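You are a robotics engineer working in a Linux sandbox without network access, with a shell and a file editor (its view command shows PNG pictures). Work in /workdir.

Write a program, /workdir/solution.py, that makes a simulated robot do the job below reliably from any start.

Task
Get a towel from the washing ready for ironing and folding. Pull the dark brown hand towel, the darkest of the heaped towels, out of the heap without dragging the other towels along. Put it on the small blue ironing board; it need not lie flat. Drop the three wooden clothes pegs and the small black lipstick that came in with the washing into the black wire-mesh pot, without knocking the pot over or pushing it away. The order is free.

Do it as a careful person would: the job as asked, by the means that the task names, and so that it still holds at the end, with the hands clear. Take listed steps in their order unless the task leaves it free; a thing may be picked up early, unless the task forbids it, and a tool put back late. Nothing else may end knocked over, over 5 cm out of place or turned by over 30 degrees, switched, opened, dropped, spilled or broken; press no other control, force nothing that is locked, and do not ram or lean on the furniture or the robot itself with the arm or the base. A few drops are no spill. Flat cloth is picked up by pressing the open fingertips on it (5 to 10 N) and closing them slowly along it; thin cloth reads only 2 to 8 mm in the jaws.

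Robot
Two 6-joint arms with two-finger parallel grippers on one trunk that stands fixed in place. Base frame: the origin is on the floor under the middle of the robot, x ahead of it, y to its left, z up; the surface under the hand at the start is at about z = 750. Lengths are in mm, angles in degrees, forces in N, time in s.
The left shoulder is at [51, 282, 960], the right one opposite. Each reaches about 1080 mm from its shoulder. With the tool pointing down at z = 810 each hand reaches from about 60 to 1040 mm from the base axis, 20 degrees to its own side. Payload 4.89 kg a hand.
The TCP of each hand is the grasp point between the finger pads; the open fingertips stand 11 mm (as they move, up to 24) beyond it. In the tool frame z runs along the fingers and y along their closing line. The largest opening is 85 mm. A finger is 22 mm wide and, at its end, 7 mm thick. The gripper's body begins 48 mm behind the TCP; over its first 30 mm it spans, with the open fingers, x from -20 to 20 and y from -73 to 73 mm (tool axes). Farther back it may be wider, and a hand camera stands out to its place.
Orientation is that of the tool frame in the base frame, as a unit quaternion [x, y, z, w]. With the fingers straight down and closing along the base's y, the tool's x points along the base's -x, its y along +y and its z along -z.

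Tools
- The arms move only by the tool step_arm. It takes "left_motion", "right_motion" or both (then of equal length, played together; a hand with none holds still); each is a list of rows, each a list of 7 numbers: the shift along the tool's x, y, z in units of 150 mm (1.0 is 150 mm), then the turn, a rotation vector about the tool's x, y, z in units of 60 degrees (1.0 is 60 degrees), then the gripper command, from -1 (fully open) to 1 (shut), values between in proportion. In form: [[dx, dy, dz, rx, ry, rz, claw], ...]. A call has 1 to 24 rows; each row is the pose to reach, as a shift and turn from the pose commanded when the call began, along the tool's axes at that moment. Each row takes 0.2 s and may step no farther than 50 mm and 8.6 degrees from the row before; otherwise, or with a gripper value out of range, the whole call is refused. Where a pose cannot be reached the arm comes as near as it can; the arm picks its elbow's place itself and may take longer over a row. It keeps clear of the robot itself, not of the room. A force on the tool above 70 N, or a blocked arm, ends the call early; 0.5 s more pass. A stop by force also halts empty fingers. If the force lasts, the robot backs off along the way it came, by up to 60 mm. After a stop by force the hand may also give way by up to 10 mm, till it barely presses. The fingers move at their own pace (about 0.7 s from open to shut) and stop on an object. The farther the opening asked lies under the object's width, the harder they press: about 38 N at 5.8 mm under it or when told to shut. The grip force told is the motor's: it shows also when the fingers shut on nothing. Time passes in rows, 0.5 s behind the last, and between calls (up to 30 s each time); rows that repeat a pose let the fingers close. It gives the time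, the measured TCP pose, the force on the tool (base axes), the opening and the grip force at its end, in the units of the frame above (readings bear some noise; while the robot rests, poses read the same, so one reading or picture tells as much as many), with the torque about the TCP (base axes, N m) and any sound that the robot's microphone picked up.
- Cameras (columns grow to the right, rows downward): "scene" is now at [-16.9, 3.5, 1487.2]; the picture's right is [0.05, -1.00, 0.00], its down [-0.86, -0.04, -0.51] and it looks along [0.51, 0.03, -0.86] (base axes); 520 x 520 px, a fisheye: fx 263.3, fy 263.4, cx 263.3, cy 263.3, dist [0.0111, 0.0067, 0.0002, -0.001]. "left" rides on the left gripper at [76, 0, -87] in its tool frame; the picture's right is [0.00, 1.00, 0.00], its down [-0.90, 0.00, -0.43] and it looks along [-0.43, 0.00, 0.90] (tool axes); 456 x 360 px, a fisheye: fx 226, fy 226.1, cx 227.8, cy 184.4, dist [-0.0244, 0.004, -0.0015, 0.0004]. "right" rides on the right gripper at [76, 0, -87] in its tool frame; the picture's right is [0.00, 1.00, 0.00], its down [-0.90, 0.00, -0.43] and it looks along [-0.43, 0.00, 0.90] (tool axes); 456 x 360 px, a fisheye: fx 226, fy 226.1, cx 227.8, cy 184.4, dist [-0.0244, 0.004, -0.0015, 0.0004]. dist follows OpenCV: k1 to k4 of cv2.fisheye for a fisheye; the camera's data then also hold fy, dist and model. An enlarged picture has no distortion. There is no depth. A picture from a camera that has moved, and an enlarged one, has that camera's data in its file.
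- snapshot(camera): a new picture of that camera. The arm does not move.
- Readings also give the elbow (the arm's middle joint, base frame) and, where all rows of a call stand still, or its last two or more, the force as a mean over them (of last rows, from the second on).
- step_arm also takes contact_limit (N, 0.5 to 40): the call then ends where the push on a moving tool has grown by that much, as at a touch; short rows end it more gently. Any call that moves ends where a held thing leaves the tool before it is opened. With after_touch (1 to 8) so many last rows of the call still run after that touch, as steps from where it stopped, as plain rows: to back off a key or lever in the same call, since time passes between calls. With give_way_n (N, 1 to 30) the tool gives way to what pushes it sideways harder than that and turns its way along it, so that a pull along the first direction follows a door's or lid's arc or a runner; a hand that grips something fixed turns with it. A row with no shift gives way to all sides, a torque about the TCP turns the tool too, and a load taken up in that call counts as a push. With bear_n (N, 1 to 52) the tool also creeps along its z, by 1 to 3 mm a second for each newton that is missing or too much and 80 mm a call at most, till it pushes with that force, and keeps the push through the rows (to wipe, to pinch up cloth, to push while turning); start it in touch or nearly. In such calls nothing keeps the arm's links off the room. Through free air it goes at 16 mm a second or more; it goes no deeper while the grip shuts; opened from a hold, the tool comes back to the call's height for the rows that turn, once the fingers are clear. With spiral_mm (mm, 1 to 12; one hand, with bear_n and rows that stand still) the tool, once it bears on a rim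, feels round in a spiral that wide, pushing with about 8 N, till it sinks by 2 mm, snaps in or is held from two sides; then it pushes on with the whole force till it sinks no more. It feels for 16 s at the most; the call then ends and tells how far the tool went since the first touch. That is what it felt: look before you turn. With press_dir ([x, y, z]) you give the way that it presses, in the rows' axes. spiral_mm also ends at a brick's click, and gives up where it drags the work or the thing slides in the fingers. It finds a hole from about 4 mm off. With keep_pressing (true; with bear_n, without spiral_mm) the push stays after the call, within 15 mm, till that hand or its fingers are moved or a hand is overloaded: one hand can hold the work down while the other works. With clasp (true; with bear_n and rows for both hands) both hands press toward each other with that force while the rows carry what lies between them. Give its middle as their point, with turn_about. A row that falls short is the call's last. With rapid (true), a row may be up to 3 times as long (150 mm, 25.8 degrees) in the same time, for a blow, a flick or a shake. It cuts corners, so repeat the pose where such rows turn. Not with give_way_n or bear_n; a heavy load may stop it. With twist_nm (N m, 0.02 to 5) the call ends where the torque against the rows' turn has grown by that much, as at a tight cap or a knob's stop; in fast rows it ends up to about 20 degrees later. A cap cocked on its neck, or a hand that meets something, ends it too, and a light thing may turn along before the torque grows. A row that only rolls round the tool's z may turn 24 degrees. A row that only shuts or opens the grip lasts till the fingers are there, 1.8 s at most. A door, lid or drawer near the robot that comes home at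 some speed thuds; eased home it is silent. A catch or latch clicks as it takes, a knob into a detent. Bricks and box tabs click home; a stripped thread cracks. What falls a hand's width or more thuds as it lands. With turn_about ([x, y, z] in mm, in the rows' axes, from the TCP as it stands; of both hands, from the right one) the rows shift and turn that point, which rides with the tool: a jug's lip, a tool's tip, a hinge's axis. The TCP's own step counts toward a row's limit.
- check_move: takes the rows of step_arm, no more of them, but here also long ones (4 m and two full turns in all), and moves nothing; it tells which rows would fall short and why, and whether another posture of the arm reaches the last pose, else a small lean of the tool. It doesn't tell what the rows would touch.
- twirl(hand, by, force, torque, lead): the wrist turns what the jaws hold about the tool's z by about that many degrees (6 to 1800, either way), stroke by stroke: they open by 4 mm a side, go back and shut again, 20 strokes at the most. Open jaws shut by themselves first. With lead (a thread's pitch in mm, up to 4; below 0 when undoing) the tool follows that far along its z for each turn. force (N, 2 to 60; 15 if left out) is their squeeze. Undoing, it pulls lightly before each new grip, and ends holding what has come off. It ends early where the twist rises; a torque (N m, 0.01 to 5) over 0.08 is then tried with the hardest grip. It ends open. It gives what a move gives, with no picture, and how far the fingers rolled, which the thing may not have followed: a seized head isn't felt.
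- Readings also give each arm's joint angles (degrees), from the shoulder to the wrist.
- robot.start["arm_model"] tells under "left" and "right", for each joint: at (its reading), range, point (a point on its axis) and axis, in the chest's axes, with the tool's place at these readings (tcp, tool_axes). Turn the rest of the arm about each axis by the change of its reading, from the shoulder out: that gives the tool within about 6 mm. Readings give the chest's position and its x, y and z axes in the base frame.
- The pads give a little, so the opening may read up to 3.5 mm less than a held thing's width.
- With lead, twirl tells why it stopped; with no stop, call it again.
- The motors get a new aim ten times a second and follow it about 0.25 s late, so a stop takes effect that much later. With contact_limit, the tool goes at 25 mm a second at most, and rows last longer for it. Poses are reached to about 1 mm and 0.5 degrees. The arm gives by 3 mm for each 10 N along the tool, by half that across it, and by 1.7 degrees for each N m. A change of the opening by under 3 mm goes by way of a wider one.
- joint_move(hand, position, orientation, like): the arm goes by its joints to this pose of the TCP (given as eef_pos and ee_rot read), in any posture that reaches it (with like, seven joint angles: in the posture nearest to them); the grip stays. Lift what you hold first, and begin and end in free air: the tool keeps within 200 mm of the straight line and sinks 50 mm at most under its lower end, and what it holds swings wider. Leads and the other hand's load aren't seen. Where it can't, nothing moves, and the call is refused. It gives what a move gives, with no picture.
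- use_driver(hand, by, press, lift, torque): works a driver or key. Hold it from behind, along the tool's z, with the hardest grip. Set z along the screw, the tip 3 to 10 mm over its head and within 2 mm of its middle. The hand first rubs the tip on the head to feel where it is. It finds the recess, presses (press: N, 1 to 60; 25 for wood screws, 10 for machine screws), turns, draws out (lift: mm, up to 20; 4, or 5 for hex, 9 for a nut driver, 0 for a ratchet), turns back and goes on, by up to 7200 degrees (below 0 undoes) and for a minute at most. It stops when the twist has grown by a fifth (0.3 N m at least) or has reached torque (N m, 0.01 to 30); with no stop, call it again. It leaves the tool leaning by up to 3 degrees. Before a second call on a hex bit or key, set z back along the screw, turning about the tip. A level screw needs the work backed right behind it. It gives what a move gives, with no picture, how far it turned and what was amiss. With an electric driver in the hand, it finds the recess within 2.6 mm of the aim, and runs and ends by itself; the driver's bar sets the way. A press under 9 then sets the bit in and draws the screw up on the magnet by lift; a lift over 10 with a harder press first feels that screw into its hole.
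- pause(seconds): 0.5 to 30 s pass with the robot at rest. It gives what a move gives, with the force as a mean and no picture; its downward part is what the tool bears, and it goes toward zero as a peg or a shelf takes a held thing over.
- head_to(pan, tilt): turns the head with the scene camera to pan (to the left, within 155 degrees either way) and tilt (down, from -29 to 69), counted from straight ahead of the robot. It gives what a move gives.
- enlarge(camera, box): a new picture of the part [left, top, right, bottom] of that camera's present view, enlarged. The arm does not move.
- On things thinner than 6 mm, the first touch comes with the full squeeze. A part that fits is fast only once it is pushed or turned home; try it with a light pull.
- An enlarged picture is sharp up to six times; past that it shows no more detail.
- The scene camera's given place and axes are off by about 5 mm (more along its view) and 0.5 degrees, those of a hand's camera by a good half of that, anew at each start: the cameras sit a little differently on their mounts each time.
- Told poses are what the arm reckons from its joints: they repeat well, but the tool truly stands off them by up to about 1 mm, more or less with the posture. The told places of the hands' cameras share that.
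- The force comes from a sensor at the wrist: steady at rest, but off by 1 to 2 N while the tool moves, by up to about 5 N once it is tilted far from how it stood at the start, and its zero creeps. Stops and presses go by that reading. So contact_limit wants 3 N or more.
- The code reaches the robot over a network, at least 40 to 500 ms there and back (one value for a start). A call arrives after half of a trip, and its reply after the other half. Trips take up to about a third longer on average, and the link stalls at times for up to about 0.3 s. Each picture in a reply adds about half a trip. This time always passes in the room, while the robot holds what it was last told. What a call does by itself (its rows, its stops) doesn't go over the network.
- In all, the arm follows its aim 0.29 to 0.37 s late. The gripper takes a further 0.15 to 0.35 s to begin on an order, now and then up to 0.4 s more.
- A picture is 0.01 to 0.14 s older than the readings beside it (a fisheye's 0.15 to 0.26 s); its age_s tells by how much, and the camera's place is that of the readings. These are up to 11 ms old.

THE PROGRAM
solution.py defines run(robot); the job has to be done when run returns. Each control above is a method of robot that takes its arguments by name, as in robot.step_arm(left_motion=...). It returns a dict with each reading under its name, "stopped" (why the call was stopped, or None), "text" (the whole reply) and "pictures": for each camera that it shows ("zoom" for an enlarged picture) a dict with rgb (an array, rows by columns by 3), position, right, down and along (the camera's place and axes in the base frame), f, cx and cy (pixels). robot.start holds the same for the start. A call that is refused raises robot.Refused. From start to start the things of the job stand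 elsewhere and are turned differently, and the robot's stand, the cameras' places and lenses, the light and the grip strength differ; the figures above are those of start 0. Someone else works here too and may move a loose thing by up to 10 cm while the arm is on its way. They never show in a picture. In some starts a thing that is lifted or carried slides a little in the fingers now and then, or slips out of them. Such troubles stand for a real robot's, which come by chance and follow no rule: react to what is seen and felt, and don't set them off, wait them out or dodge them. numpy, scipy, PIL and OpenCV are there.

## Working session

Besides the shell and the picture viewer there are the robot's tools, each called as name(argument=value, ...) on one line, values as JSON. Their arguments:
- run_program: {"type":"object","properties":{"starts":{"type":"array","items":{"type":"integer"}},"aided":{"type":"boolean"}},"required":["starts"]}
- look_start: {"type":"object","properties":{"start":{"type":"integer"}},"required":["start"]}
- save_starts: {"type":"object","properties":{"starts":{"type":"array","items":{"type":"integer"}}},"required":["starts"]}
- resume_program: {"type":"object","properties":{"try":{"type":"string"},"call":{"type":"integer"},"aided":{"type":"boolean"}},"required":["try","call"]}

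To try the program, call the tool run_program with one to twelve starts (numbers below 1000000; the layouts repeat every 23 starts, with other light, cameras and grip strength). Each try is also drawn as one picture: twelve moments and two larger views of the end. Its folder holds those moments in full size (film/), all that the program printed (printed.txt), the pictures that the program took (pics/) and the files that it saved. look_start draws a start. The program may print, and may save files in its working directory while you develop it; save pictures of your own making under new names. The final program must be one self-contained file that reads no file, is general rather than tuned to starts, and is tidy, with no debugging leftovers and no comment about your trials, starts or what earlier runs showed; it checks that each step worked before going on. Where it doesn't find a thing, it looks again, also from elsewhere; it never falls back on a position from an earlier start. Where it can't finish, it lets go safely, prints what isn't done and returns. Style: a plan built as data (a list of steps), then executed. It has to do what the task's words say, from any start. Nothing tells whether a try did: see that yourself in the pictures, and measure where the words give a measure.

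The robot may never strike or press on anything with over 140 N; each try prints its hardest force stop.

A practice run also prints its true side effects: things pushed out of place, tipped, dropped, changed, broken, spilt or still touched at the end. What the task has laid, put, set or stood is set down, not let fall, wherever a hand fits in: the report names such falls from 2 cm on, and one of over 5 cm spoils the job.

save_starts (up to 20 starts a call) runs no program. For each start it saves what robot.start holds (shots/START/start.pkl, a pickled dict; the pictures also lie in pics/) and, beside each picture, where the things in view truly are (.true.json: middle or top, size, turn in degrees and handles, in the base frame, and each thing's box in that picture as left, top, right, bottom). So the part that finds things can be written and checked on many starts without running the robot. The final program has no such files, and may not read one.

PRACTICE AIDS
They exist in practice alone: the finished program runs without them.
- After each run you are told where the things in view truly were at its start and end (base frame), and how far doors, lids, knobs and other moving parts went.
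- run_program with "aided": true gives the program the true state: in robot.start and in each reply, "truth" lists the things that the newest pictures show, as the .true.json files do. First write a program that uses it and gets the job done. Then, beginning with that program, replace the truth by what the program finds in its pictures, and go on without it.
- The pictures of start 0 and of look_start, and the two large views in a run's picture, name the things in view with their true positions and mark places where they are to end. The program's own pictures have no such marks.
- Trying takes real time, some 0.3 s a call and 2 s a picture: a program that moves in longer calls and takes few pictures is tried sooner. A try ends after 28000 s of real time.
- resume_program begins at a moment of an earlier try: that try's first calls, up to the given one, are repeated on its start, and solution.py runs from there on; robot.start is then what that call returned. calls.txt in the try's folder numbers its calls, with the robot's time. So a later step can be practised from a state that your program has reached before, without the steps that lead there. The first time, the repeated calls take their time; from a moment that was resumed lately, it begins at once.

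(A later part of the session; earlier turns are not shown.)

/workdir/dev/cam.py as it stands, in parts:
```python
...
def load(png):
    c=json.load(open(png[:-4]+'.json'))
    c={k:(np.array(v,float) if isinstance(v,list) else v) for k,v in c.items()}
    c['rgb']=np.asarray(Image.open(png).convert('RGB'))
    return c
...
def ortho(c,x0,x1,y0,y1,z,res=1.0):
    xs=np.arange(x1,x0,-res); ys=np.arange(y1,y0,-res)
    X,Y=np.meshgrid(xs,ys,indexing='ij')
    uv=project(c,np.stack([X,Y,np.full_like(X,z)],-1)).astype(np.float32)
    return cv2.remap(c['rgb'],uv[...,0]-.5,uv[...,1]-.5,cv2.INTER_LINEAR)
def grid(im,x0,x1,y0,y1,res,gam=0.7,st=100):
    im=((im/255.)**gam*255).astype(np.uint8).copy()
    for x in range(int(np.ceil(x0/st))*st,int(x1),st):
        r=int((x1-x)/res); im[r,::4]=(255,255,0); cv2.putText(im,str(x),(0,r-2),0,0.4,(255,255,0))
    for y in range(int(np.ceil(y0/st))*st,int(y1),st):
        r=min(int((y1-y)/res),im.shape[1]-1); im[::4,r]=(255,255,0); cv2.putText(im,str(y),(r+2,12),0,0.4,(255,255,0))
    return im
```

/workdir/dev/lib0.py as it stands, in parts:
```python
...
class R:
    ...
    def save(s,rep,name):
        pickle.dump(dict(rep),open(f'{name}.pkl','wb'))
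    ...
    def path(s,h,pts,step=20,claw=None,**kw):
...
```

View /workdir/v/m.png

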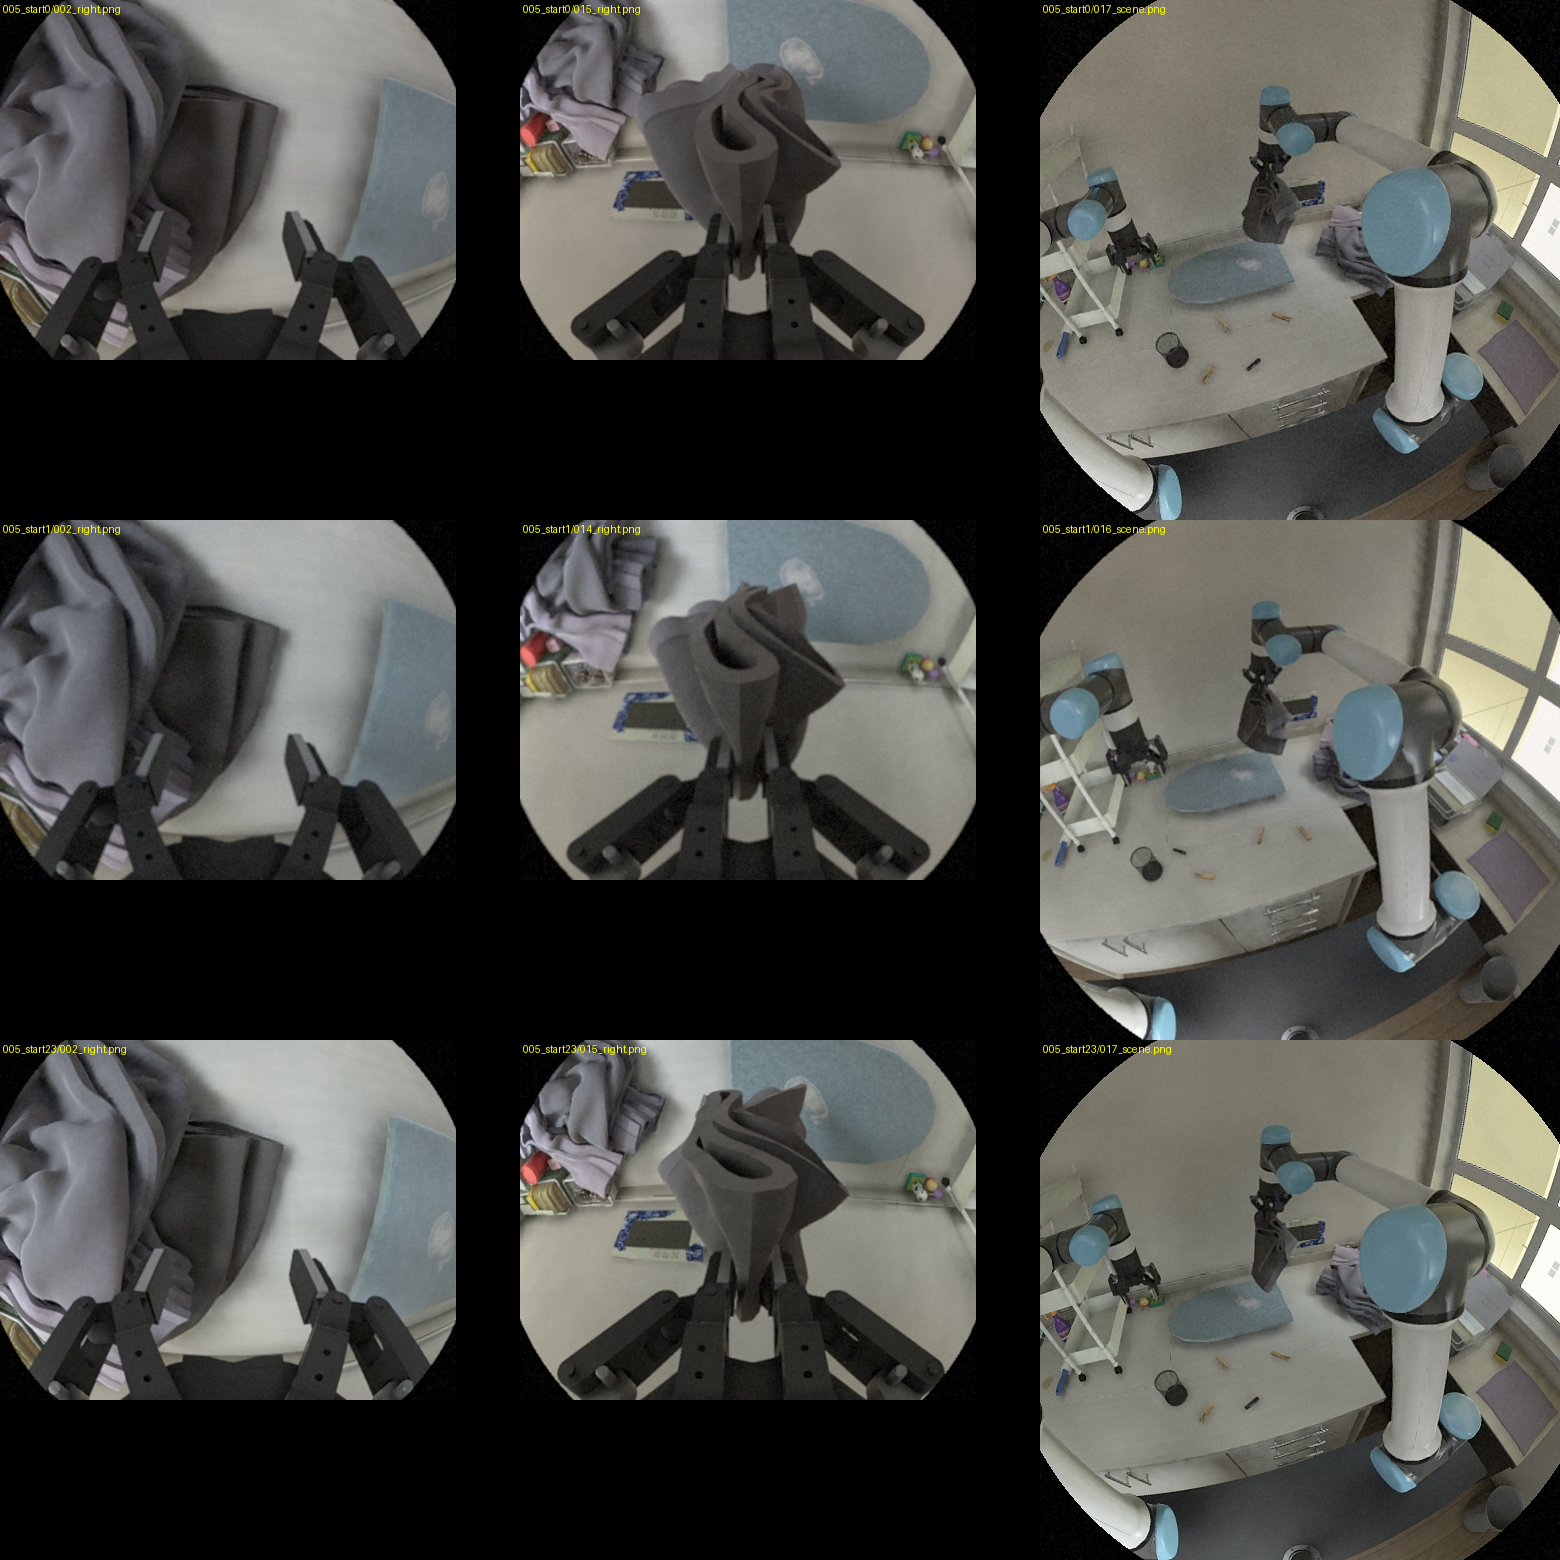

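```bash
cd /workdir; sed -i 's/r=int((x1-x)\/res); im/r=min(int((x1-x)\/res),im.shape[0]-1); im/' dev/cam.py; python3 -c "
import sys; sys.path.insert(0,'dev')
from cam import *
B=(200,1150,-900,1000)
ims=[]
for s in [2,3,9,11,13,18]:
    c=load(f'shots/{s}/pics/000_scene.png')
    ims.append(grid(ortho(c,*B,750,2),*B,2,st=200))
Image.fromarray(np.vstack([np.hstack(ims[i:i+2]) for i in (0,2,4)])).save('v/m2.png')
"
```

```text
(no output)
```

View /workdir/v/m2.png

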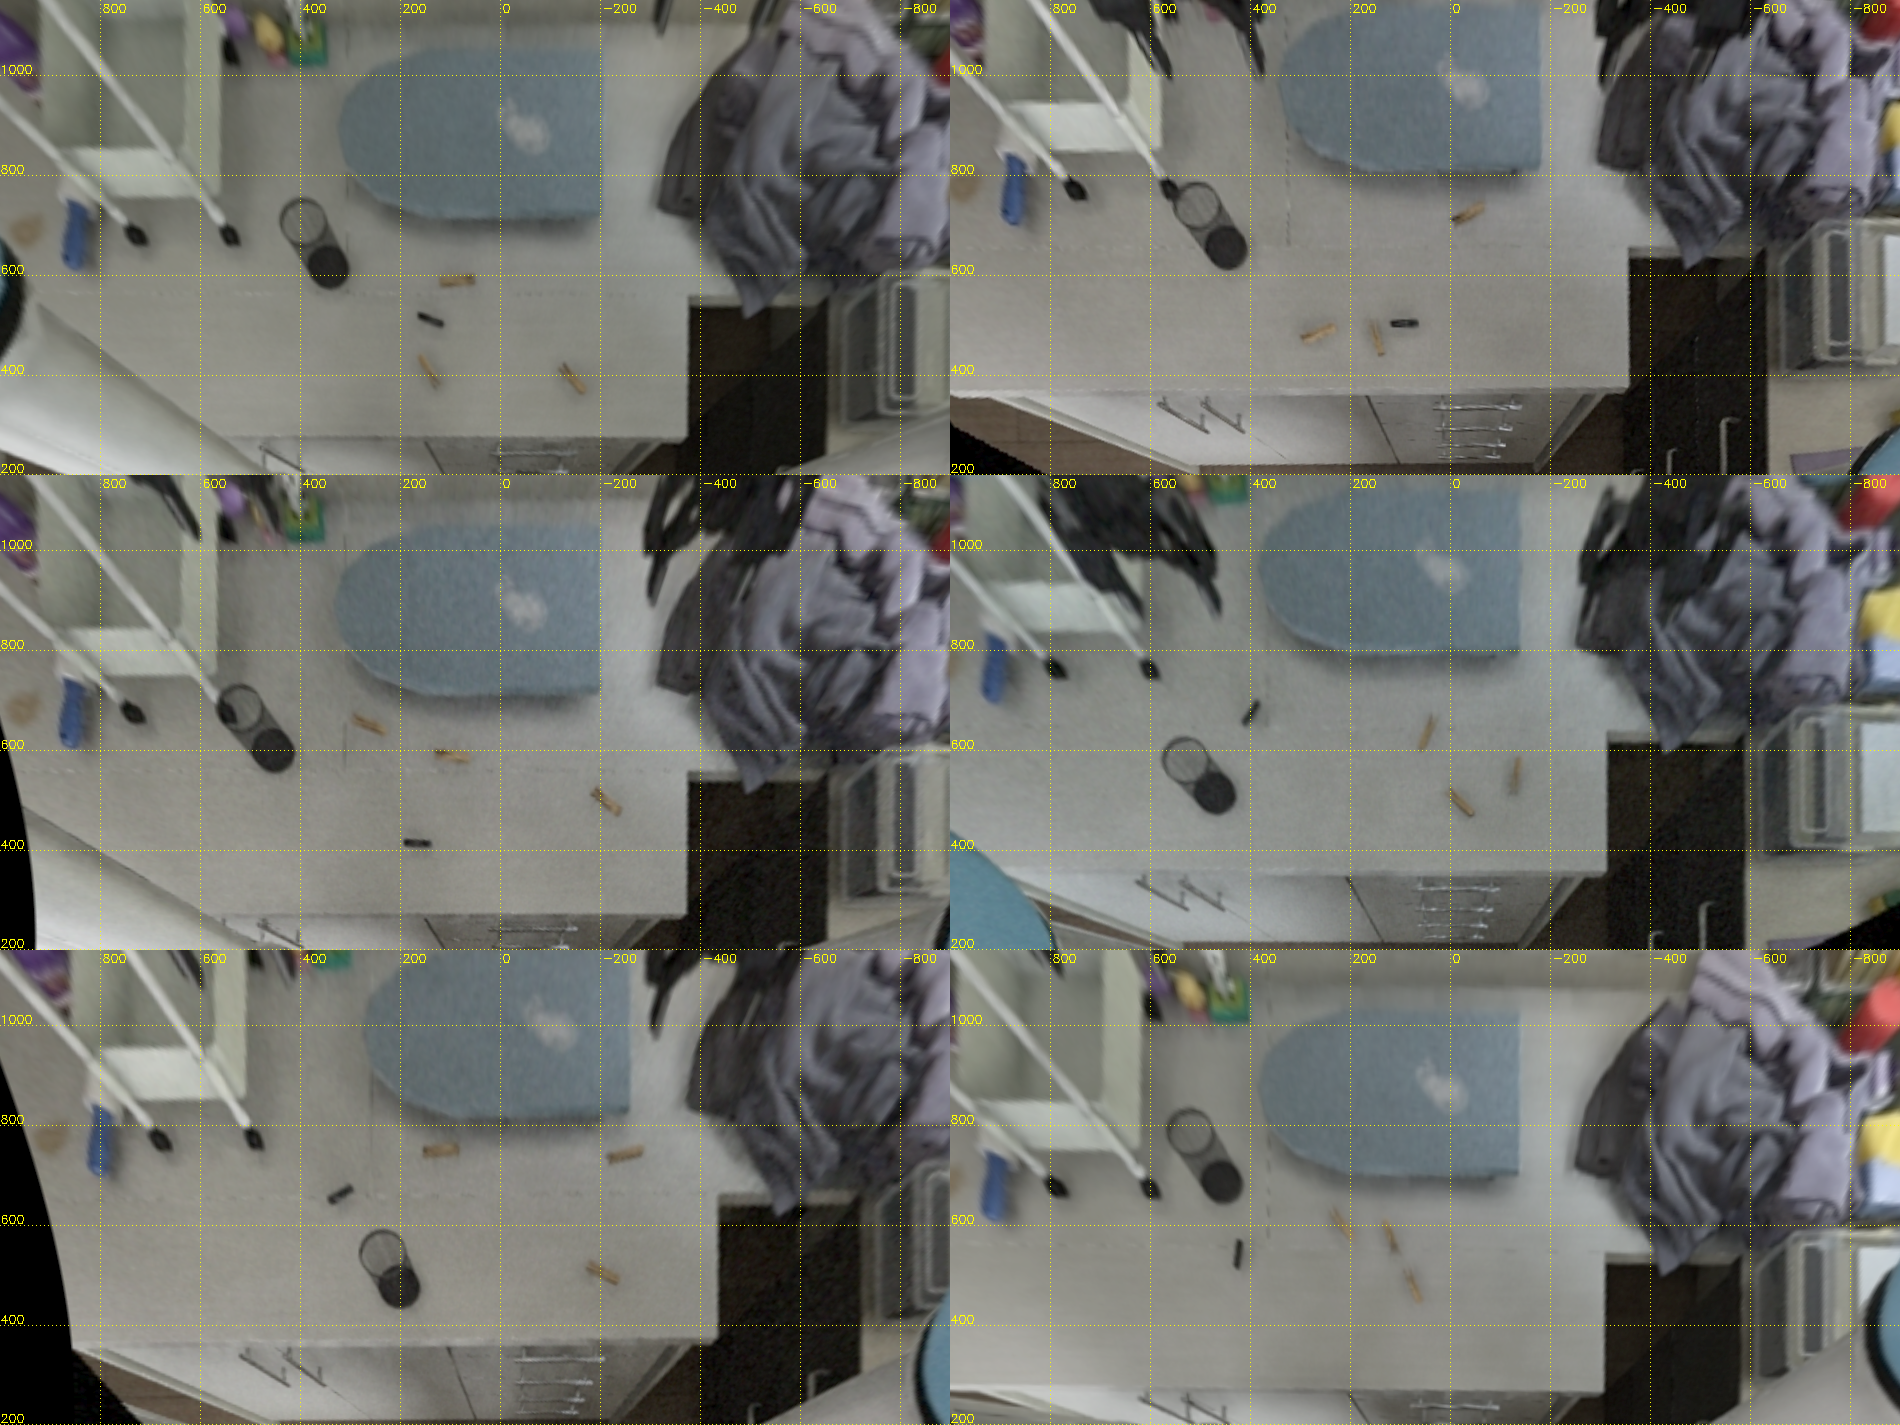

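```bash
cd /workdir; cat > dev/motion0.py <<'E'
import math, pickle
from collections import namedtuple
import numpy as np, cv2
from scipy.spatial.transform import Rotation

Pose = namedtuple("Pose", "xyz yaw tilt")
def orientation(yaw, tilt):
    return Rotation.from_euler("ZY", [yaw, 180.0 + tilt], degrees=True)

class Arm:
    def __init__(s, rig, name):
        s.rig=rig; s.name=name; s.yaw=0.0; s.opening=85.0
    def read(s,k): return s.rig.last[f"{s.name}_{k}"]
    @property
    def xyz(s): return np.array(s.read('eef_pos'),float)
    @property
    def rot(s): return Rotation.from_quat(s.read('ee_rot'))
    def pose(s):
        m=s.rot.as_matrix()
        yaw=math.degrees(math.atan2(-m[0,1],m[1,1])); yaw+=360*round((s.yaw-yaw)/360)
        s.yaw=yaw
        return Pose(s.xyz,yaw,math.degrees(math.atan2(m[2,0],-m[2,2])))
    def send(s,poses,**kw):
        p0,inv=s.xyz,s.rot.inv()
        claw=1-2*s.opening/85
        rows=[[*map(float,inv.apply(p.xyz-p0)/150),*map(float,(inv*orientation(p.yaw,p.tilt)).as_rotvec(degrees=True)/60),claw] for p in poses]
        rep=s.rig.call('step_arm',**{s.name+'_motion':rows},**kw)
        if not rep['stopped']: s.yaw=poses[-1].yaw
        s.log()
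        return rep['stopped']
    def move(s,*way,step=40,settle=0,**kw):
        a=s.pose(); poses=[]
        for b in way:
            b=Pose(np.array(b[0],float),b[1],b[2])
            n=max(1,math.ceil(np.linalg.norm(b.xyz-a.xyz)/step),math.ceil(math.hypot(b.yaw-a.yaw,b.tilt-a.tilt)/7))
            poses+=[Pose(*(u+(v-u)*i/n for u,v in zip(a,b))) for i in range(1,n+1)]
            a=b
        poses+=[a]*settle
        for i in range(0,len(poses),16):
            st=s.send(poses[i:i+16],**kw)
            if st: return st
    def grip(s,opening):
        s.opening=opening
        s.rig.call('step_arm',**{s.name+'_motion':[[0,0,0,0,0,0,1-2*opening/85]]}); s.log()
    def log(s):
        l=s.rig.last;h=s.name
        print(h,'t',l['time_s'],l[h+'_eef_pos'],'F',l[h+'_ft_force'],'gap',l[h+'_finger_gap'],l[h+'_gripper_force'],'J',l[h+'_joint angles'],(l['stopped'] or '')[:200])
class Rig:
    def __init__(s,robot):
        s.robot=robot; s.last=robot.start; s.left=Arm(s,'left'); s.right=Arm(s,'right'); s.data=[]
    def call(s,name,**kw):
        rep=getattr(s.robot,name)(**kw)
        if 'time_s' in rep: s.last={**s.last,**rep}
        return rep
    def snap(s,cam,tag,box=None):
        rep=s.robot.snapshot(camera=cam) if box is None else s.robot.enlarge(camera=cam,box=box)
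        pic=rep['pictures'][cam if box is None else 'zoom']
        s.data.append(dict(tag=tag,cam=cam,pic=pic,truth=rep.get('truth'),state={k:v for k,v in s.last.items() if k not in('pictures','truth','text')}))
        pickle.dump(s.data,open('data.pkl','wb'))
        return rep
E
cat > dev/e4.py <<'E'
def run(robot):
    g=Rig(robot); L=g.left; Rr=g.right
    g.call('head_to',pan=0,tilt=50)
    T=g.snap('scene','survey')['truth']
    g.snap('scene','surveyzoom',[140,160,380,400])
    tow=np.array([t['centre'] for t in T if 'dark brown' in t['name']][0])
    Rr.move((tow+[-70,95,250],0,0),settle=1); g.snap('right','heap1')
    Rr.move((tow+[-70,95,150],0,0),settle=1); g.snap('right','heap2')
    Rr.move(([500,-480,1100],0,0))
    pot=np.array([t['centre'] for t in T if t['name']=='pen pot'][0])
    things=[t for t in T if t['name'] in('clothes peg','black lipstick')]
    for t in things:
        def place(t):
            a=math.radians(t['yaw']); c=np.array(t['centre'],float)
            if 'peg' in t['name']: c+=-3.7*np.array([-math.sin(a),math.cos(a),0])
            az=math.degrees(math.atan2(c[1]-420,c[0]-60))
            return c,(t['yaw']-az+90)%180-90+az
        c,yaw=place(t)
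        L.opening=36
        L.move((np.r_[L.xyz[:2],max(L.xyz[2],930)],L.pose().yaw,L.pose().tilt),([c[0],c[1],930],yaw,0),settle=1)
        T2=g.snap('left','high')['truth']
        t=min([u for u in T2 if u['name']==t['name']],key=lambda u:np.linalg.norm(np.array(u['centre'])-c))
        c2,yaw=place(t); print('moved',c2-c); c=c2
        L.move(([c[0],c[1],820],yaw,0),settle=1); T2=g.snap('left','low')['truth']
        t=min([u for u in T2 if u['name']==t['name']],key=lambda u:np.linalg.norm(np.array(u['centre'])-c))
        c2,yaw=place(t); print('moved',c2-c); c=c2
        L.move(([c[0],c[1],795],yaw,0))
        L.move(([c[0],c[1],765],yaw,0),step=2.5,contact_limit=4)
        p=L.pose(); L.move((p.xyz+[0,0,2.0],p.yaw,0))
        g.snap('left','down')
        L.grip(0); p=L.pose()
        L.move((p.xyz+[0,0,30],p.yaw,0),step=10); g.snap('left','held')
        L.move(([p.xyz[0],p.xyz[1],920],p.yaw,0))
        r=orientation(-90,55); off=r.apply([0,0,18])
        L.move((np.r_[pot[:2],848+60]-off,-90,55),settle=1); T2=g.snap('left','overpot')['truth']
        pot=np.array([t['centre'] for t in T2 if t['name']=='pen pot'][0])
        L.move((np.r_[pot[:2],848+5]-off+[0,-3,0],-90,55),step=10,settle=1,contact_limit=5); g.snap('left','inpot')
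        L.grip(34); g.snap('left','released')
        L.move((np.r_[pot[:2],848+80]-off+[0,-30,0],-90,55),settle=1); g.snap('left','after')
    L.move(([450,350,1100],0,0),settle=1)
    g.snap('scene','end'); g.snap('scene','endzoom',[140,160,380,400])
E
cat dev/motion0.py dev/e4.py > solution.py; python3 -c "
exec(open('dev/motion0.py').read())
for y,t in [(0,0),(30,20),(-90,55)]:
    a=orientation(y,t); b=Rotation.from_euler('z', y, degrees=True) * Rotation.from_quat([0,1,0,0]) * Rotation.from_euler('y', t, degrees=True)
    m=a.as_matrix(); print((a.inv()*b).magnitude(), math.degrees(math.atan2(-m[0,1],m[1,1])), math.degrees(math.atan2(m[2,0],-m[2,2])), m.round(2).T.tolist())
"
```

```text
1.2246467991473532e-16 -0.0 -7.016709298534876e-15 [[-1.0, 0.0, -0.0], [0.0, 1.0, 0.0], [0.0, 0.0, -1.0]]
7.850462293418876e-17 29.999999999999996 19.999999999999996 [[-0.81, -0.47, 0.34], [-0.5, 0.87, 0.0], [-0.3, -0.17, -0.94]]
4.1540741810552253e-16 -89.99999999999999 54.99999999999998 [[-0.0, 0.57, 0.82], [1.0, 0.0, 0.0], [-0.0, 0.82, -0.57]]
```

run_program(starts=[0,7,4], aided=true)

```text
start 0: the program ran to its end; ended at 137 s after 95 calls; force stops 0; side effects: none; picture: runs/006_start0/film.png
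truly, at the start (base frame, mm): dark brown hand towel middle [838.0, -501.0, 763.0], its own corners [[921.0, -634.0, 753.0], [636.0, -534.0, 754.0], [686.0, -584.0, 754.0], [899.0, -659.0, 759.0]], 27% lying open; table ironing board top [820.0, -40.0, 800.0], turned -90.0 degrees; clothes peg middle [554.0, -149.0, 755.0], turned -133.0 degrees; pen pot middle [494.0, 240.0, 799.0], turned 124.0 degrees; clothes peg middle [402.0, 139.0, 755.0], turned 138.0 degrees; clothes peg middle [586.0, 59.0, 755.0], turned -159.0 degrees; black lipstick middle [397.0, -7.0, 757.0], turned -62.0 degrees; clothes peg jaw middle [552.0, -139.0, 755.0], turned to -0.0 degrees (shut 0.0, open 17.0); clothes peg jaw middle [589.0, 68.0, 755.0], turned to -0.0 degrees (shut 0.0, open 17.0); trolley castor middle [657.0, 483.0, 778.0], turned to 0.0 degrees (shut 0.0, open 360.0); trolley wheel middle [652.0, 483.0, 765.0], turned to 0.0 degrees (shut 0.0, open 360.0); clothes peg jaw middle [411.0, 141.0, 755.0], turned to -0.0 degrees (shut 0.0, open 17.0); cream trolley middle [838.0, 575.0, 1132.0], turned -90.0 degrees; table ironing board middle [820.0, 10.0, 775.0], turned -90.0 degrees; slate grey hand towel middle [716.0, -573.0, 816.0], its own corners [[870.0, -529.0, 837.0], [518.0, -546.0, 735.0], [559.0, -687.0, 819.0], [889.0, -715.0, 753.0]], 26% lying open
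truly, at the end (base frame, mm): dark brown hand towel middle [838.0, -501.0, 763.0], its own corners [[921.0, -634.0, 753.0], [636.0, -534.0, 754.0], [686.0, -584.0, 754.0], [899.0, -659.0, 759.0]], 27% lying open; table ironing board top [820.0, -40.0, 800.0], turned -90.0 degrees; clothes peg middle [496.0, 241.0, 770.0], turned -82.0 degrees; pen pot middle [494.0, 240.0, 799.0], turned 124.0 degrees; clothes peg middle [490.0, 228.0, 783.0], turned -2.0 degrees; clothes peg middle [490.0, 243.0, 787.0], turned 19.0 degrees; black lipstick middle [484.0, 237.0, 796.0], turned -116.0 degrees; clothes peg jaw middle [486.0, 247.0, 780.0], turned to -0.0 degrees (shut 0.0, open 17.0); clothes peg jaw middle [491.0, 228.0, 774.0], turned to -0.0 degrees (shut 0.0, open 17.0); clothes peg jaw middle [490.0, 246.0, 766.0], turned to -0.0 degrees (shut 0.0, open 17.0); slate grey hand towel middle [716.0, -573.0, 816.0], its own corners [[870.0, -529.0, 837.0], [518.0, -546.0, 735.0], [559.0, -687.0, 819.0], [889.0, -715.0, 753.0]], 26% lying open; trolley castor middle [657.0, 483.0, 778.0], turned to 0.0 degrees (shut 0.0, open 360.0); trolley wheel middle [652.0, 483.0, 765.0], turned to 0.0 degrees (shut 0.0, open 360.0); dark mauve bath towel middle [743.0, -644.0, 792.0], its own corners [[925.0, -520.0, 778.0], [585.0, -786.0, 753.0], [528.0, -709.0, 808.0], [856.0, -441.0, 849.0]], 11% lying open; black brush case middle [408.0, -760.0, 788.0], turned -90.0 degrees; cream trolley middle [838.0, 575.0, 1132.0], turned -90.0 degrees
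truly, parts that move: clothes peg jaw turns from 0 (shut) to 17 (open) degrees: -0 at the start, -0 to -0 on the way, -0 at the end; clothes peg jaw turns from 0 (shut) to 17 (open) degrees: -0 at the start, -0 to -0 on the way, -0 at the end; trolley castor turns from 0 (shut) to 360 (open) degrees: 0 at the start, 0 to 0 on the way, 0 at the end; trolley wheel turns from 0 (shut) to 360 (open) degrees: 0 at the start, 0 to 0 on the way, 0 at the end; clothes peg jaw turns from 0 (shut) to 17 (open) degrees: -0 at the start, -0 to -0 on the way, -0 at the end; top white drawer unit drawer slides from 0 (shut) to 475 (open) mm: 0 at the start, 0 to 0 on the way, 0 at the end; second white drawer unit drawer slides from 0 (shut) to 475 (open) mm: -0 at the start, -0 to -0 on the way, -0 at the end; third white drawer unit drawer slides from 0 (shut) to 475 (open) mm: 0 at the start, 0 to 0 on the way, 0 at the end
ft t 89.0 [584.8, 62.7, 920.2] F [-0.3, 0.2, -0.2] gap 13.6 38.0 J [22.0, 24.3, 0.0, 93.9, 118.3, 89.9, 43.1] 
left t 93.2 [504.7, 206.9, 918.7] F [1.2, -1.9, -0.5] gap 13.6 37.3 J [26.6, 26.8, 0.0, 94.5, 85.4, 126.1, -39.1] 
left t 94.8 [493.5, 224.8, 918.8] F [1.4, -2.1, -0.8] gap 13.6 37.7 J [29.0, 24.0, 0.0, 102.5, 91.8, 135.8, -45.9] 
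left t 98.5 [493.9, 222.6, 862.4] F [1.5, -2.1, -0.6] gap 13.6 37.5 J [29.1, 29.3, 0.0, 104.7, 99.1, 135.6, -45.7] 
left t 100.4 [493.9, 222.4, 862.6] F [1.2, -1.6, -0.1] gap 34.4 0.1 J [29.2, 29.3, 0.0, 104.7, 99.0, 135.6, -45.7] 
left t 102.6 [493.7, 194.9, 938.3] F [1.3, -2.1, -0.6] gap 34.4 0.0 J [31.5, 24.9, 0.0, 97.2, 85.3, 134.3, -43.0] 
left t 106.1 [396.1, -6.1, 930.2] F [-0.4, 0.0, 0.5] gap 36.5 0.0 J [37.5, 12.3, 0.0, 108.9, 121.2, 90.0, -24.7] 
moved [0. 0. 0.]
left t 108.2 [397.7, -6.6, 819.9] F [-0.3, 0.3, 0.5] gap 36.5 0.0 J [37.4, 22.7, 0.0, 115.1, 137.8, 90.0, -24.8] 
moved [0. 0. 0.]
left t 109.7 [396.5, -7.9, 794.9] F [-0.3, 0.1, 0.5] gap 36.5 0.1 J [37.6, 25.5, 0.0, 115.9, 141.4, 90.0, -24.6] 
left t 112.7 [397.8, -7.3, 773.1] F [-0.6, -0.3, 1.6] gap 36.5 0.0 J [37.4, 28.2, 0.0, 116.4, 144.6, 90.0, -24.2] stopped in row 11 (left hand): the force on the tool changed by as much as was asked; the commanded pose now lies on the row's line, as far along as the tool got
left t 113.8 [397.4, -7.4, 775.1] F [-0.4, -0.5, 0.0] gap 36.5 0.2 J [37.4, 27.9, 0.0, 116.4, 144.3, 90.0, -24.2] 
left t 116.0 [397.4, -7.4, 775.1] F [0.0, -0.2, 0.2] gap 14.1 37.5 J [37.4, 27.9, 0.0, 116.4, 144.3, 90.0, -24.2] 
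left t 117.5 [397.2, -7.2, 805.0] F [-0.3, 0.2, 0.0] gap 14.1 38.7 J [37.5, 24.4, 0.0, 115.6, 140.0, 90.0, -24.2] 
left t 119.4 [396.9, -6.6, 919.7] F [0.2, -0.1, -0.3] gap 14.1 38.0 J [37.4, 13.2, 0.0, 109.5, 122.6, 90.0, -24.2] 
left t 122.3 [494.6, 225.0, 919.0] F [0.8, -1.5, -0.7] gap 14.1 37.3 J [28.9, 24.0, 0.0, 102.6, 92.0, 135.8, -45.9] 
left t 126.0 [493.9, 222.3, 862.9] F [0.6, -2.0, -0.6] gap 14.1 37.5 J [29.1, 29.3, 0.0, 104.6, 98.9, 135.4, -45.9] 
left t 127.9 [493.8, 222.3, 863.0] F [0.8, -2.0, -0.2] gap 33.6 0.0 J [29.1, 29.2, 0.0, 104.6, 98.9, 135.4, -45.9] 
left t 130.0 [493.5, 195.2, 938.0] F [1.1, -1.7, -0.7] gap 33.9 0.1 J [31.5, 24.8, 0.0, 97.4, 85.6, 134.3, -43.0] 
left t 134.5 [450.5, 349.6, 1100.5] F [-0.1, -0.2, -0.1] gap 33.6 0.0 J [-9.5, -15.9, 0.0, 109.6, 93.4, 90.0, -9.3] 
left t 135.7 [450.3, 350.5, 1099.9] F [-0.5, 0.0, 0.2] gap 33.6 0.1 J [-9.7, -16.2, 0.0, 110.1, 94.0, 90.0, -10.0]

start 7: the program ran to its end; ended at 116 s after 95 calls; force stops 0; side effects: none; picture: runs/006_start7/film.png
truly, at the start (base frame, mm): dark brown hand towel middle [888.0, -451.0, 763.0], its own corners [[971.0, -584.0, 753.0], [686.0, -484.0, 754.0], [736.0, -533.0, 754.0], [950.0, -609.0, 759.0]], 27% lying open; table ironing board top [870.0, 10.0, 800.0], turned -90.0 degrees; clothes peg middle [494.0, 176.0, 755.0], turned -174.0 degrees; pen pot middle [705.0, 386.0, 799.0], turned -42.0 degrees; clothes peg middle [477.0, 204.0, 755.0], turned 179.0 degrees; clothes peg middle [459.0, -134.0, 755.0], turned -72.0 degrees; black lipstick middle [678.0, 167.0, 757.0], turned 162.0 degrees; clothes peg jaw middle [483.0, 212.0, 755.0], turned to -0.0 degrees (shut 0.0, open 17.0); clothes peg jaw middle [499.0, 185.0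, 755.0], turned to -0.0 degrees (shut 0.0, open 17.0); clothes peg jaw middle [450.0, -131.0, 755.0], turned to -0.0 degrees (shut 0.0, open 17.0); trolley castor middle [707.0, 533.0, 778.0], turned to 0.0 degrees (shut 0.0, open 360.0); trolley wheel middle [702.0, 533.0, 765.0], turned to 0.0 degrees (shut 0.0, open 360.0)
truly, at the end (base frame, mm): dark brown hand towel middle [888.0, -451.0, 763.0], its own corners [[971.0, -584.0, 753.0], [686.0, -484.0, 754.0], [736.0, -533.0, 754.0], [950.0, -609.0, 759.0]], 27% lying open; table ironing board top [870.0, 10.0, 800.0], turned -90.0 degrees; clothes peg middle [494.0, 176.0, 755.0], turned -174.0 degrees; pen pot middle [705.0, 386.0, 799.0], turned -42.0 degrees; clothes peg middle [477.0, 204.0, 755.0], turned 179.0 degrees; clothes peg middle [703.0, 386.0, 770.0], turned -76.0 degrees; black lipstick middle [690.0, 385.0, 761.0], turned -80.0 degrees; clothes peg jaw middle [483.0, 212.0, 755.0], turned to -0.0 degrees (shut 0.0, open 17.0); clothes peg jaw middle [499.0, 184.0, 755.0], turned to -0.0 degrees (shut 0.0, open 17.0); black brush case middle [458.0, -710.0, 788.0], turned -90.0 degrees; slate grey hand towel middle [766.0, -523.0, 816.0], its own corners [[920.0, -479.0, 837.0], [568.0, -496.0, 735.0], [609.0, -637.0, 819.0], [939.0, -665.0, 753.0]], 26% lying open; clear box lid middle [453.0, -788.0, 833.0], turned to -0.0 degrees (shut 0.0, open 100.0); clothes peg jaw middle [707.0, 394.0, 766.0], turned to -0.0 degrees (shut 0.0, open 17.0); grey make-up box middle [458.0, -774.0, 786.0], turned -90.0 degrees; dark mauve bath towel middle [793.0, -594.0, 792.0], its own corners [[975.0, -470.0, 778.0], [635.0, -736.0, 753.0], [578.0, -659.0, 808.0], [906.0, -391.0, 849.0]], 11% lying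 open
truly, parts that move: clothes peg jaw turns from 0 (shut) to 17 (open) degrees: -0 at the start, -0 to -0 on the way, -0 at the end; clothes peg jaw turns from 0 (shut) to 17 (open) degrees: -0 at the start, -0 to -0 on the way, -0 at the end; clothes peg jaw turns from 0 (shut) to 17 (open) degrees: -0 at the start, -0 to -0 on the way, -0 at the end; trolley castor turns from 0 (shut) to 360 (open) degrees: 0 at the start, 0 to 0 on the way, 0 at the end; trolley wheel turns from 0 (shut) to 360 (open) degrees: 0 at the start, 0 to 0 on the way, 0 at the end; left arm of the rose gold glasses turns from 0 (shut) to 90 (open) degrees: 0.5 at the start, 0.5 to 0.5 on the way, 0.5 at the end; clear box lid turns from 0 (shut) to 100 (open) degrees: -0 at the start, -0 to -0 on the way, -0 at the end; top white drawer unit drawer slides from 0 (shut) to 475 (open) mm: 0 at the start, 0 to 0 on the way, 0 at the end
6, 132.6, 89.8, -29.1] 
left t 74.8 [455.3, -135.2, 804.8] F [0.5, -0.2, 0.4] gap 13.6 27.6 J [43.4, 38.3, 0.0, 90.7, 129.1, 90.5, -28.8] 
left t 76.3 [456.2, -134.3, 920.0] F [0.4, 0.2, 0.4] gap 13.6 27.6 J [43.0, 30.0, 0.0, 85.0, 115.0, 89.7, -29.2] 
left t 80.2 [702.5, 372.1, 918.2] F [-1.2, -1.3, 1.3] gap 13.6 28.0 J [9.7, 36.8, 0.0, 87.2, 109.9, 143.8, -72.7] 
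left t 83.5 [705.0, 368.8, 863.4] F [-0.8, -0.9, 1.2] gap 13.6 28.2 J [10.0, 41.5, 0.0, 88.6, 116.2, 143.9, -73.0] 
left t 85.0 [704.9, 368.8, 863.5] F [-0.9, -1.2, 1.1] gap 34.4 0.0 J [10.0, 41.5, 0.0, 88.6, 116.2, 143.8, -73.0] 
left t 86.4 [705.4, 340.4, 938.1] F [-1.0, -1.2, 1.5] gap 34.4 0.0 J [12.3, 36.7, 0.0, 83.2, 103.0, 143.2, -69.3] 
left t 90.3 [678.6, 167.0, 931.0] F [0.8, -0.8, 0.2] gap 36.4 0.0 J [10.6, 27.8, 0.0, 86.8, 114.6, 89.7, -7.5] 
moved [0. 0. 0.]
left t 91.9 [677.9, 167.3, 819.8] F [0.5, 0.0, 0.7] gap 36.4 0.1 J [10.7, 35.6, 0.0, 92.8, 128.4, 90.2, -6.9] 
moved [0. 0. 0.]
left t 93.0 [678.4, 166.9, 795.1] F [0.6, -0.7, 0.6] gap 36.4 0.1 J [10.6, 37.7, 0.0, 93.6, 131.4, 89.7, -7.6] 
left t 95.9 [678.2, 167.2, 772.6] F [0.1, -0.2, 1.5] gap 36.4 0.0 J [10.7, 39.7, 0.0, 94.4, 134.4, 90.1, -7.5] stopped in row 12 (left hand): the force on the tool changed by as much as was asked; the commanded pose now lies on the row's line, as far along as the tool got
left t 96.9 [678.4, 167.2, 774.5] F [0.3, -0.4, 0.3] gap 36.4 0.0 J [10.7, 39.7, 0.0, 93.9, 133.4, 90.0, -7.5] 
left t 98.3 [678.5, 167.2, 774.6] F [0.6, -0.5, 0.2] gap 14.0 28.4 J [10.7, 39.7, 0.0, 93.9, 133.4, 90.0, -7.5] 
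left t 99.7 [677.6, 167.4, 804.9] F [0.4, -0.4, 0.5] gap 14.0 27.9 J [10.7, 36.9, 0.0, 93.3, 129.9, 90.0, -7.5] 
left t 101.1 [678.2, 166.6, 919.5] F [1.1, -0.6, 0.1] gap 14.0 27.8 J [10.8, 28.3, 0.0, 87.9, 116.5, 90.1, -7.4] 
left t 104.7 [704.6, 371.4, 919.3] F [-1.1, -1.4, 1.0] gap 14.0 27.8 J [9.8, 36.8, 0.0, 87.0, 110.1, 143.8, -73.2] 
left t 108.0 [704.5, 369.6, 862.7] F [-0.5, -1.4, 1.2] gap 14.0 27.4 J [9.9, 41.5, 0.0, 88.6, 116.2, 143.8, -72.9] 
left t 109.4 [704.5, 369.6, 862.7] F [-0.2, -1.6, 1.5] gap 34.0 0.0 J [9.9, 41.5, 0.0, 88.6, 116.2, 143.8, -72.9] 
left t 111.1 [705.4, 342.0, 938.3] F [-0.8, -0.7, 1.3] gap 34.0 0.1 J [12.2, 36.6, 0.0, 83.2, 102.9, 143.2, -69.3] 
left t 115.2 [450.2, 350.3, 1099.6] F [0.3, 0.0, 0.2] gap 34.0 0.1 J [-9.6, -16.0, 0.0, 110.0, 93.8, 90.0, -9.6] 
left t 116.1 [449.0, 350.1, 1100.5] F [0.6, -0.2, 0.1] gap 34.0 0.1 J [-9.7, -16.5, 0.0, 110.2, 94.1, 90.0, -9.7]

start 4: the program ran to its end; ended at 127 s after 95 calls; force stops 0; side effects: none; picture: runs/006_start4/film.png
truly, at the start (base frame, mm): dark brown hand towel middle [838.0, -451.0, 763.0], its own corners [[921.0, -584.0, 753.0], [636.0, -484.0, 754.0], [686.0, -533.0, 754.0], [900.0, -609.0, 759.0]], 27% lying open; table ironing board top [820.0, 10.0, 800.0], turned -90.0 degrees; clothes peg middle [386.0, 119.0, 755.0], turned -107.0 degrees; pen pot middle [445.0, 419.0, 799.0], turned -95.0 degrees; clothes peg middle [583.0, 87.0, 755.0], turned -156.0 degrees; clothes peg middle [528.0, 187.0, 755.0], turned -104.0 degrees; black lipstick middle [579.0, 336.0, 757.0], turned -94.0 degrees; cream trolley middle [838.0, 625.0, 1132.0], turned -90.0 degrees; trolley castor middle [657.0, 533.0, 778.0], turned to 0.0 degrees (shut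 0.0, open 360.0); trolley wheel middle [652.0, 533.0, 765.0], turned to 0.0 degrees (shut 0.0, open 360.0); clothes peg jaw middle [585.0, 96.0, 755.0], turned to -0.0 degrees (shut 0.0, open 17.0); clothes peg jaw middle [522.0, 194.0, 755.0], turned to -0.0 degrees (shut 0.0, open 17.0)
truly, at the end (base frame, mm): dark brown hand towel middle [838.0, -451.0, 763.0], its own corners [[921.0, -584.0, 753.0], [636.0, -484.0, 754.0], [686.0, -533.0, 754.0], [900.0, -609.0, 759.0]], 27% lying open; table ironing board top [820.0, 10.0, 800.0], turned -90.0 degrees; pen pot middle [445.0, 419.0, 799.0], turned -95.0 degrees; clothes peg middle [441.0, 419.0, 782.0], turned 91.0 degrees; clothes peg middle [450.0, 420.0, 791.0], turned -92.0 degrees; black lipstick middle [460.0, 415.0, 798.0], turned -103.0 degrees; clothes peg jaw middle [443.0, 425.0, 795.0], turned to -0.0 degrees (shut 0.0, open 17.0); clothes peg jaw middle [442.0, 426.0, 771.0], turned to -0.0 degrees (shut 0.0, open 17.0); slate grey hand towel middle [716.0, -523.0, 816.0], its own corners [[870.0, -479.0, 837.0], [518.0, -496.0, 735.0], [559.0, -637.0, 819.0], [889.0, -665.0, 753.0]], 26% lying open; black brush case middle [408.0, -710.0, 788.0], turned -90.0 degrees; dark mauve bath towel middle [743.0, -594.0, 792.0], its own corners [[925.0, -470.0, 778.0], [585.0, -736.0, 753.0], [528.0, -659.0, 808.0], [856.0, -391.0, 849.0]], 11% lying open; clear box lid middle [403.0, -788.0, 833.0], turned to -0.0 degrees (shut 0.0, open 100.0); trolley castor middle [657.0, 533.0, 778.0], turned to 0.0 degrees (shut 0.0, open 360.0); trolley wheel middle [652.0, 533.0, 765.0], turned to 0.0 degrees (shut 0.0, open 360.0); mauve grey bath towel middle [785.0, -670.0, 827.0], its own corners [[957.0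, -481.0, 808.0], [533.0, -715.0, 810.0], [576.0, -789.0, 808.0], [925.0, -465.0, 881.0]], 13% lying open; grey make-up box middle [408.0, -774.0, 786.0], turned -90.0 degrees
truly, parts that move: trolley castor turns from 0 (shut) to 360 (open) degrees: 0 at the start, 0 to 0 on the way, 0 at the end; trolley wheel turns from 0 (shut) to 360 (open) degrees: 0 at the start, 0 to 0 on the way, 0 at the end; clothes peg jaw turns from 0 (shut) to 17 (open) degrees: -0 at the start, -0 to -0 on the way, -0 at the end; clothes peg jaw turns from 0 (shut) to 17 (open) degrees: -0 at the start, -0 to -0 on the way, -0 at the end; clear box lid turns from 0 (shut) to 100 (open) degrees: -0 at the start, -0 to -0 on the way, -0 at the end; clothes peg jaw turns from 0 (shut) to 17 (open) degrees: -0 at the start, -0 to -0 on the way, -0 at the end; top white drawer unit drawer slides from 0 (shut) to 475 (open) mm: 0 at the start, 0 to 0 on the way, 0 at the end; second white drawer unit drawer slides from 0 (shut) to 475 (open) mm: -0 at the start, -0 to -0 on the way, -0 at the end
 84.4 [524.6, 188.2, 804.3] F [0.1, -0.4, -0.4] gap 13.7 40.9 J [11.5, 22.0, 0.0, 119.7, 141.6, 89.9, -92.8] 
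left t 86.1 [524.5, 188.3, 920.3] F [0.2, -0.5, -0.6] gap 13.7 41.0 J [11.5, 10.1, 0.0, 113.3, 123.3, 89.9, -92.8] 
left t 89.0 [445.2, 404.4, 918.1] F [-2.0, 0.9, -0.4] gap 13.7 40.8 J [11.3, 8.9, 0.0, 130.0, 123.2, 143.3, -70.7] 
left t 92.5 [445.3, 401.5, 863.5] F [-2.0, 0.3, 0.4] gap 13.7 41.3 J [11.7, 16.9, 0.0, 132.3, 133.2, 143.3, -69.9] 
left t 94.5 [445.4, 401.5, 863.5] F [-2.7, 0.5, -0.2] gap 34.4 0.1 J [11.7, 16.9, 0.0, 132.2, 133.2, 143.3, -69.9] 
left t 96.2 [444.0, 374.1, 937.8] F [-2.2, 1.2, 0.2] gap 34.4 0.0 J [15.4, 7.7, 0.0, 125.7, 112.6, 142.4, -64.5] 
left t 99.3 [579.3, 336.1, 929.7] F [-0.1, -0.2, -0.2] gap 36.5 0.0 J [-5.5, 10.4, 0.0, 111.3, 121.5, 90.2, -99.6] 
moved [0. 0. 0.]
left t 101.3 [579.5, 335.5, 821.1] F [0.0, 0.3, -0.1] gap 36.5 0.1 J [-5.6, 20.7, 0.0, 118.2, 139.1, 89.7, -99.7] 
moved [0. 0. 0.]
left t 102.7 [579.1, 335.4, 794.2] F [0.2, -0.3, 0.2] gap 36.5 0.0 J [-5.4, 23.9, 0.0, 118.8, 142.5, 90.2, -99.0] 
left t 105.6 [579.9, 336.1, 772.6] F [0.0, 0.4, 0.7] gap 36.5 0.3 J [-5.5, 26.6, 0.0, 119.7, 146.5, 90.2, -99.6] stopped in row 11 (left hand): the force on the tool changed by as much as was asked; the commanded pose now lies on the row's line, as far along as the tool got
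left t 106.6 [579.6, 336.1, 774.9] F [0.3, 0.1, 0.1] gap 36.5 0.1 J [-5.7, 26.3, 0.0, 119.3, 145.5, 89.7, -99.8] 
left t 108.5 [579.6, 336.0, 775.0] F [0.2, 0.9, 0.5] gap 14.1 40.8 J [-5.7, 26.3, 0.0, 119.3, 145.4, 89.7, -99.8] 
left t 110.0 [579.1, 336.0, 805.0] F [-0.6, 0.1, -1.1] gap 14.1 40.8 J [-5.4, 22.6, 0.0, 118.5, 141.0, 90.2, -99.5] 
left t 111.7 [579.2, 335.9, 920.2] F [0.4, 0.3, -1.0] gap 14.1 41.0 J [-5.5, 10.9, 0.0, 112.5, 123.7, 90.2, -99.6] 
left t 114.3 [445.1, 404.6, 917.6] F [-2.1, 0.1, 0.1] gap 14.1 42.0 J [11.3, 8.9, 0.0, 130.3, 124.0, 143.4, -71.2] 
left t 117.8 [445.3, 400.7, 863.1] F [-2.5, 1.5, -0.3] gap 14.1 41.1 J [11.8, 16.9, 0.0, 132.3, 133.5, 143.2, -70.4] 
left t 119.5 [444.8, 400.7, 863.4] F [-2.1, 0.5, 0.5] gap 33.6 0.1 J [11.7, 16.9, 0.0, 132.0, 132.3, 143.0, -69.8] 
left t 121.3 [445.0, 374.9, 938.3] F [-2.0, 1.1, 0.1] gap 33.6 0.0 J [15.3, 7.7, 0.0, 125.7, 112.9, 142.4, -64.6] 
left t 125.7 [450.3, 350.1, 1099.4] F [0.0, -0.2, 0.1] gap 33.6 0.0 J [-9.7, -16.0, 0.0, 109.9, 93.7, 89.8, -9.6] 
left t 126.7 [450.0, 349.9, 1100.0] F [0.3, 0.2, -0.3] gap 33.6 0.0 J [-9.4, -16.4, 0.0, 110.2, 94.3, 90.3, -9.3]
```

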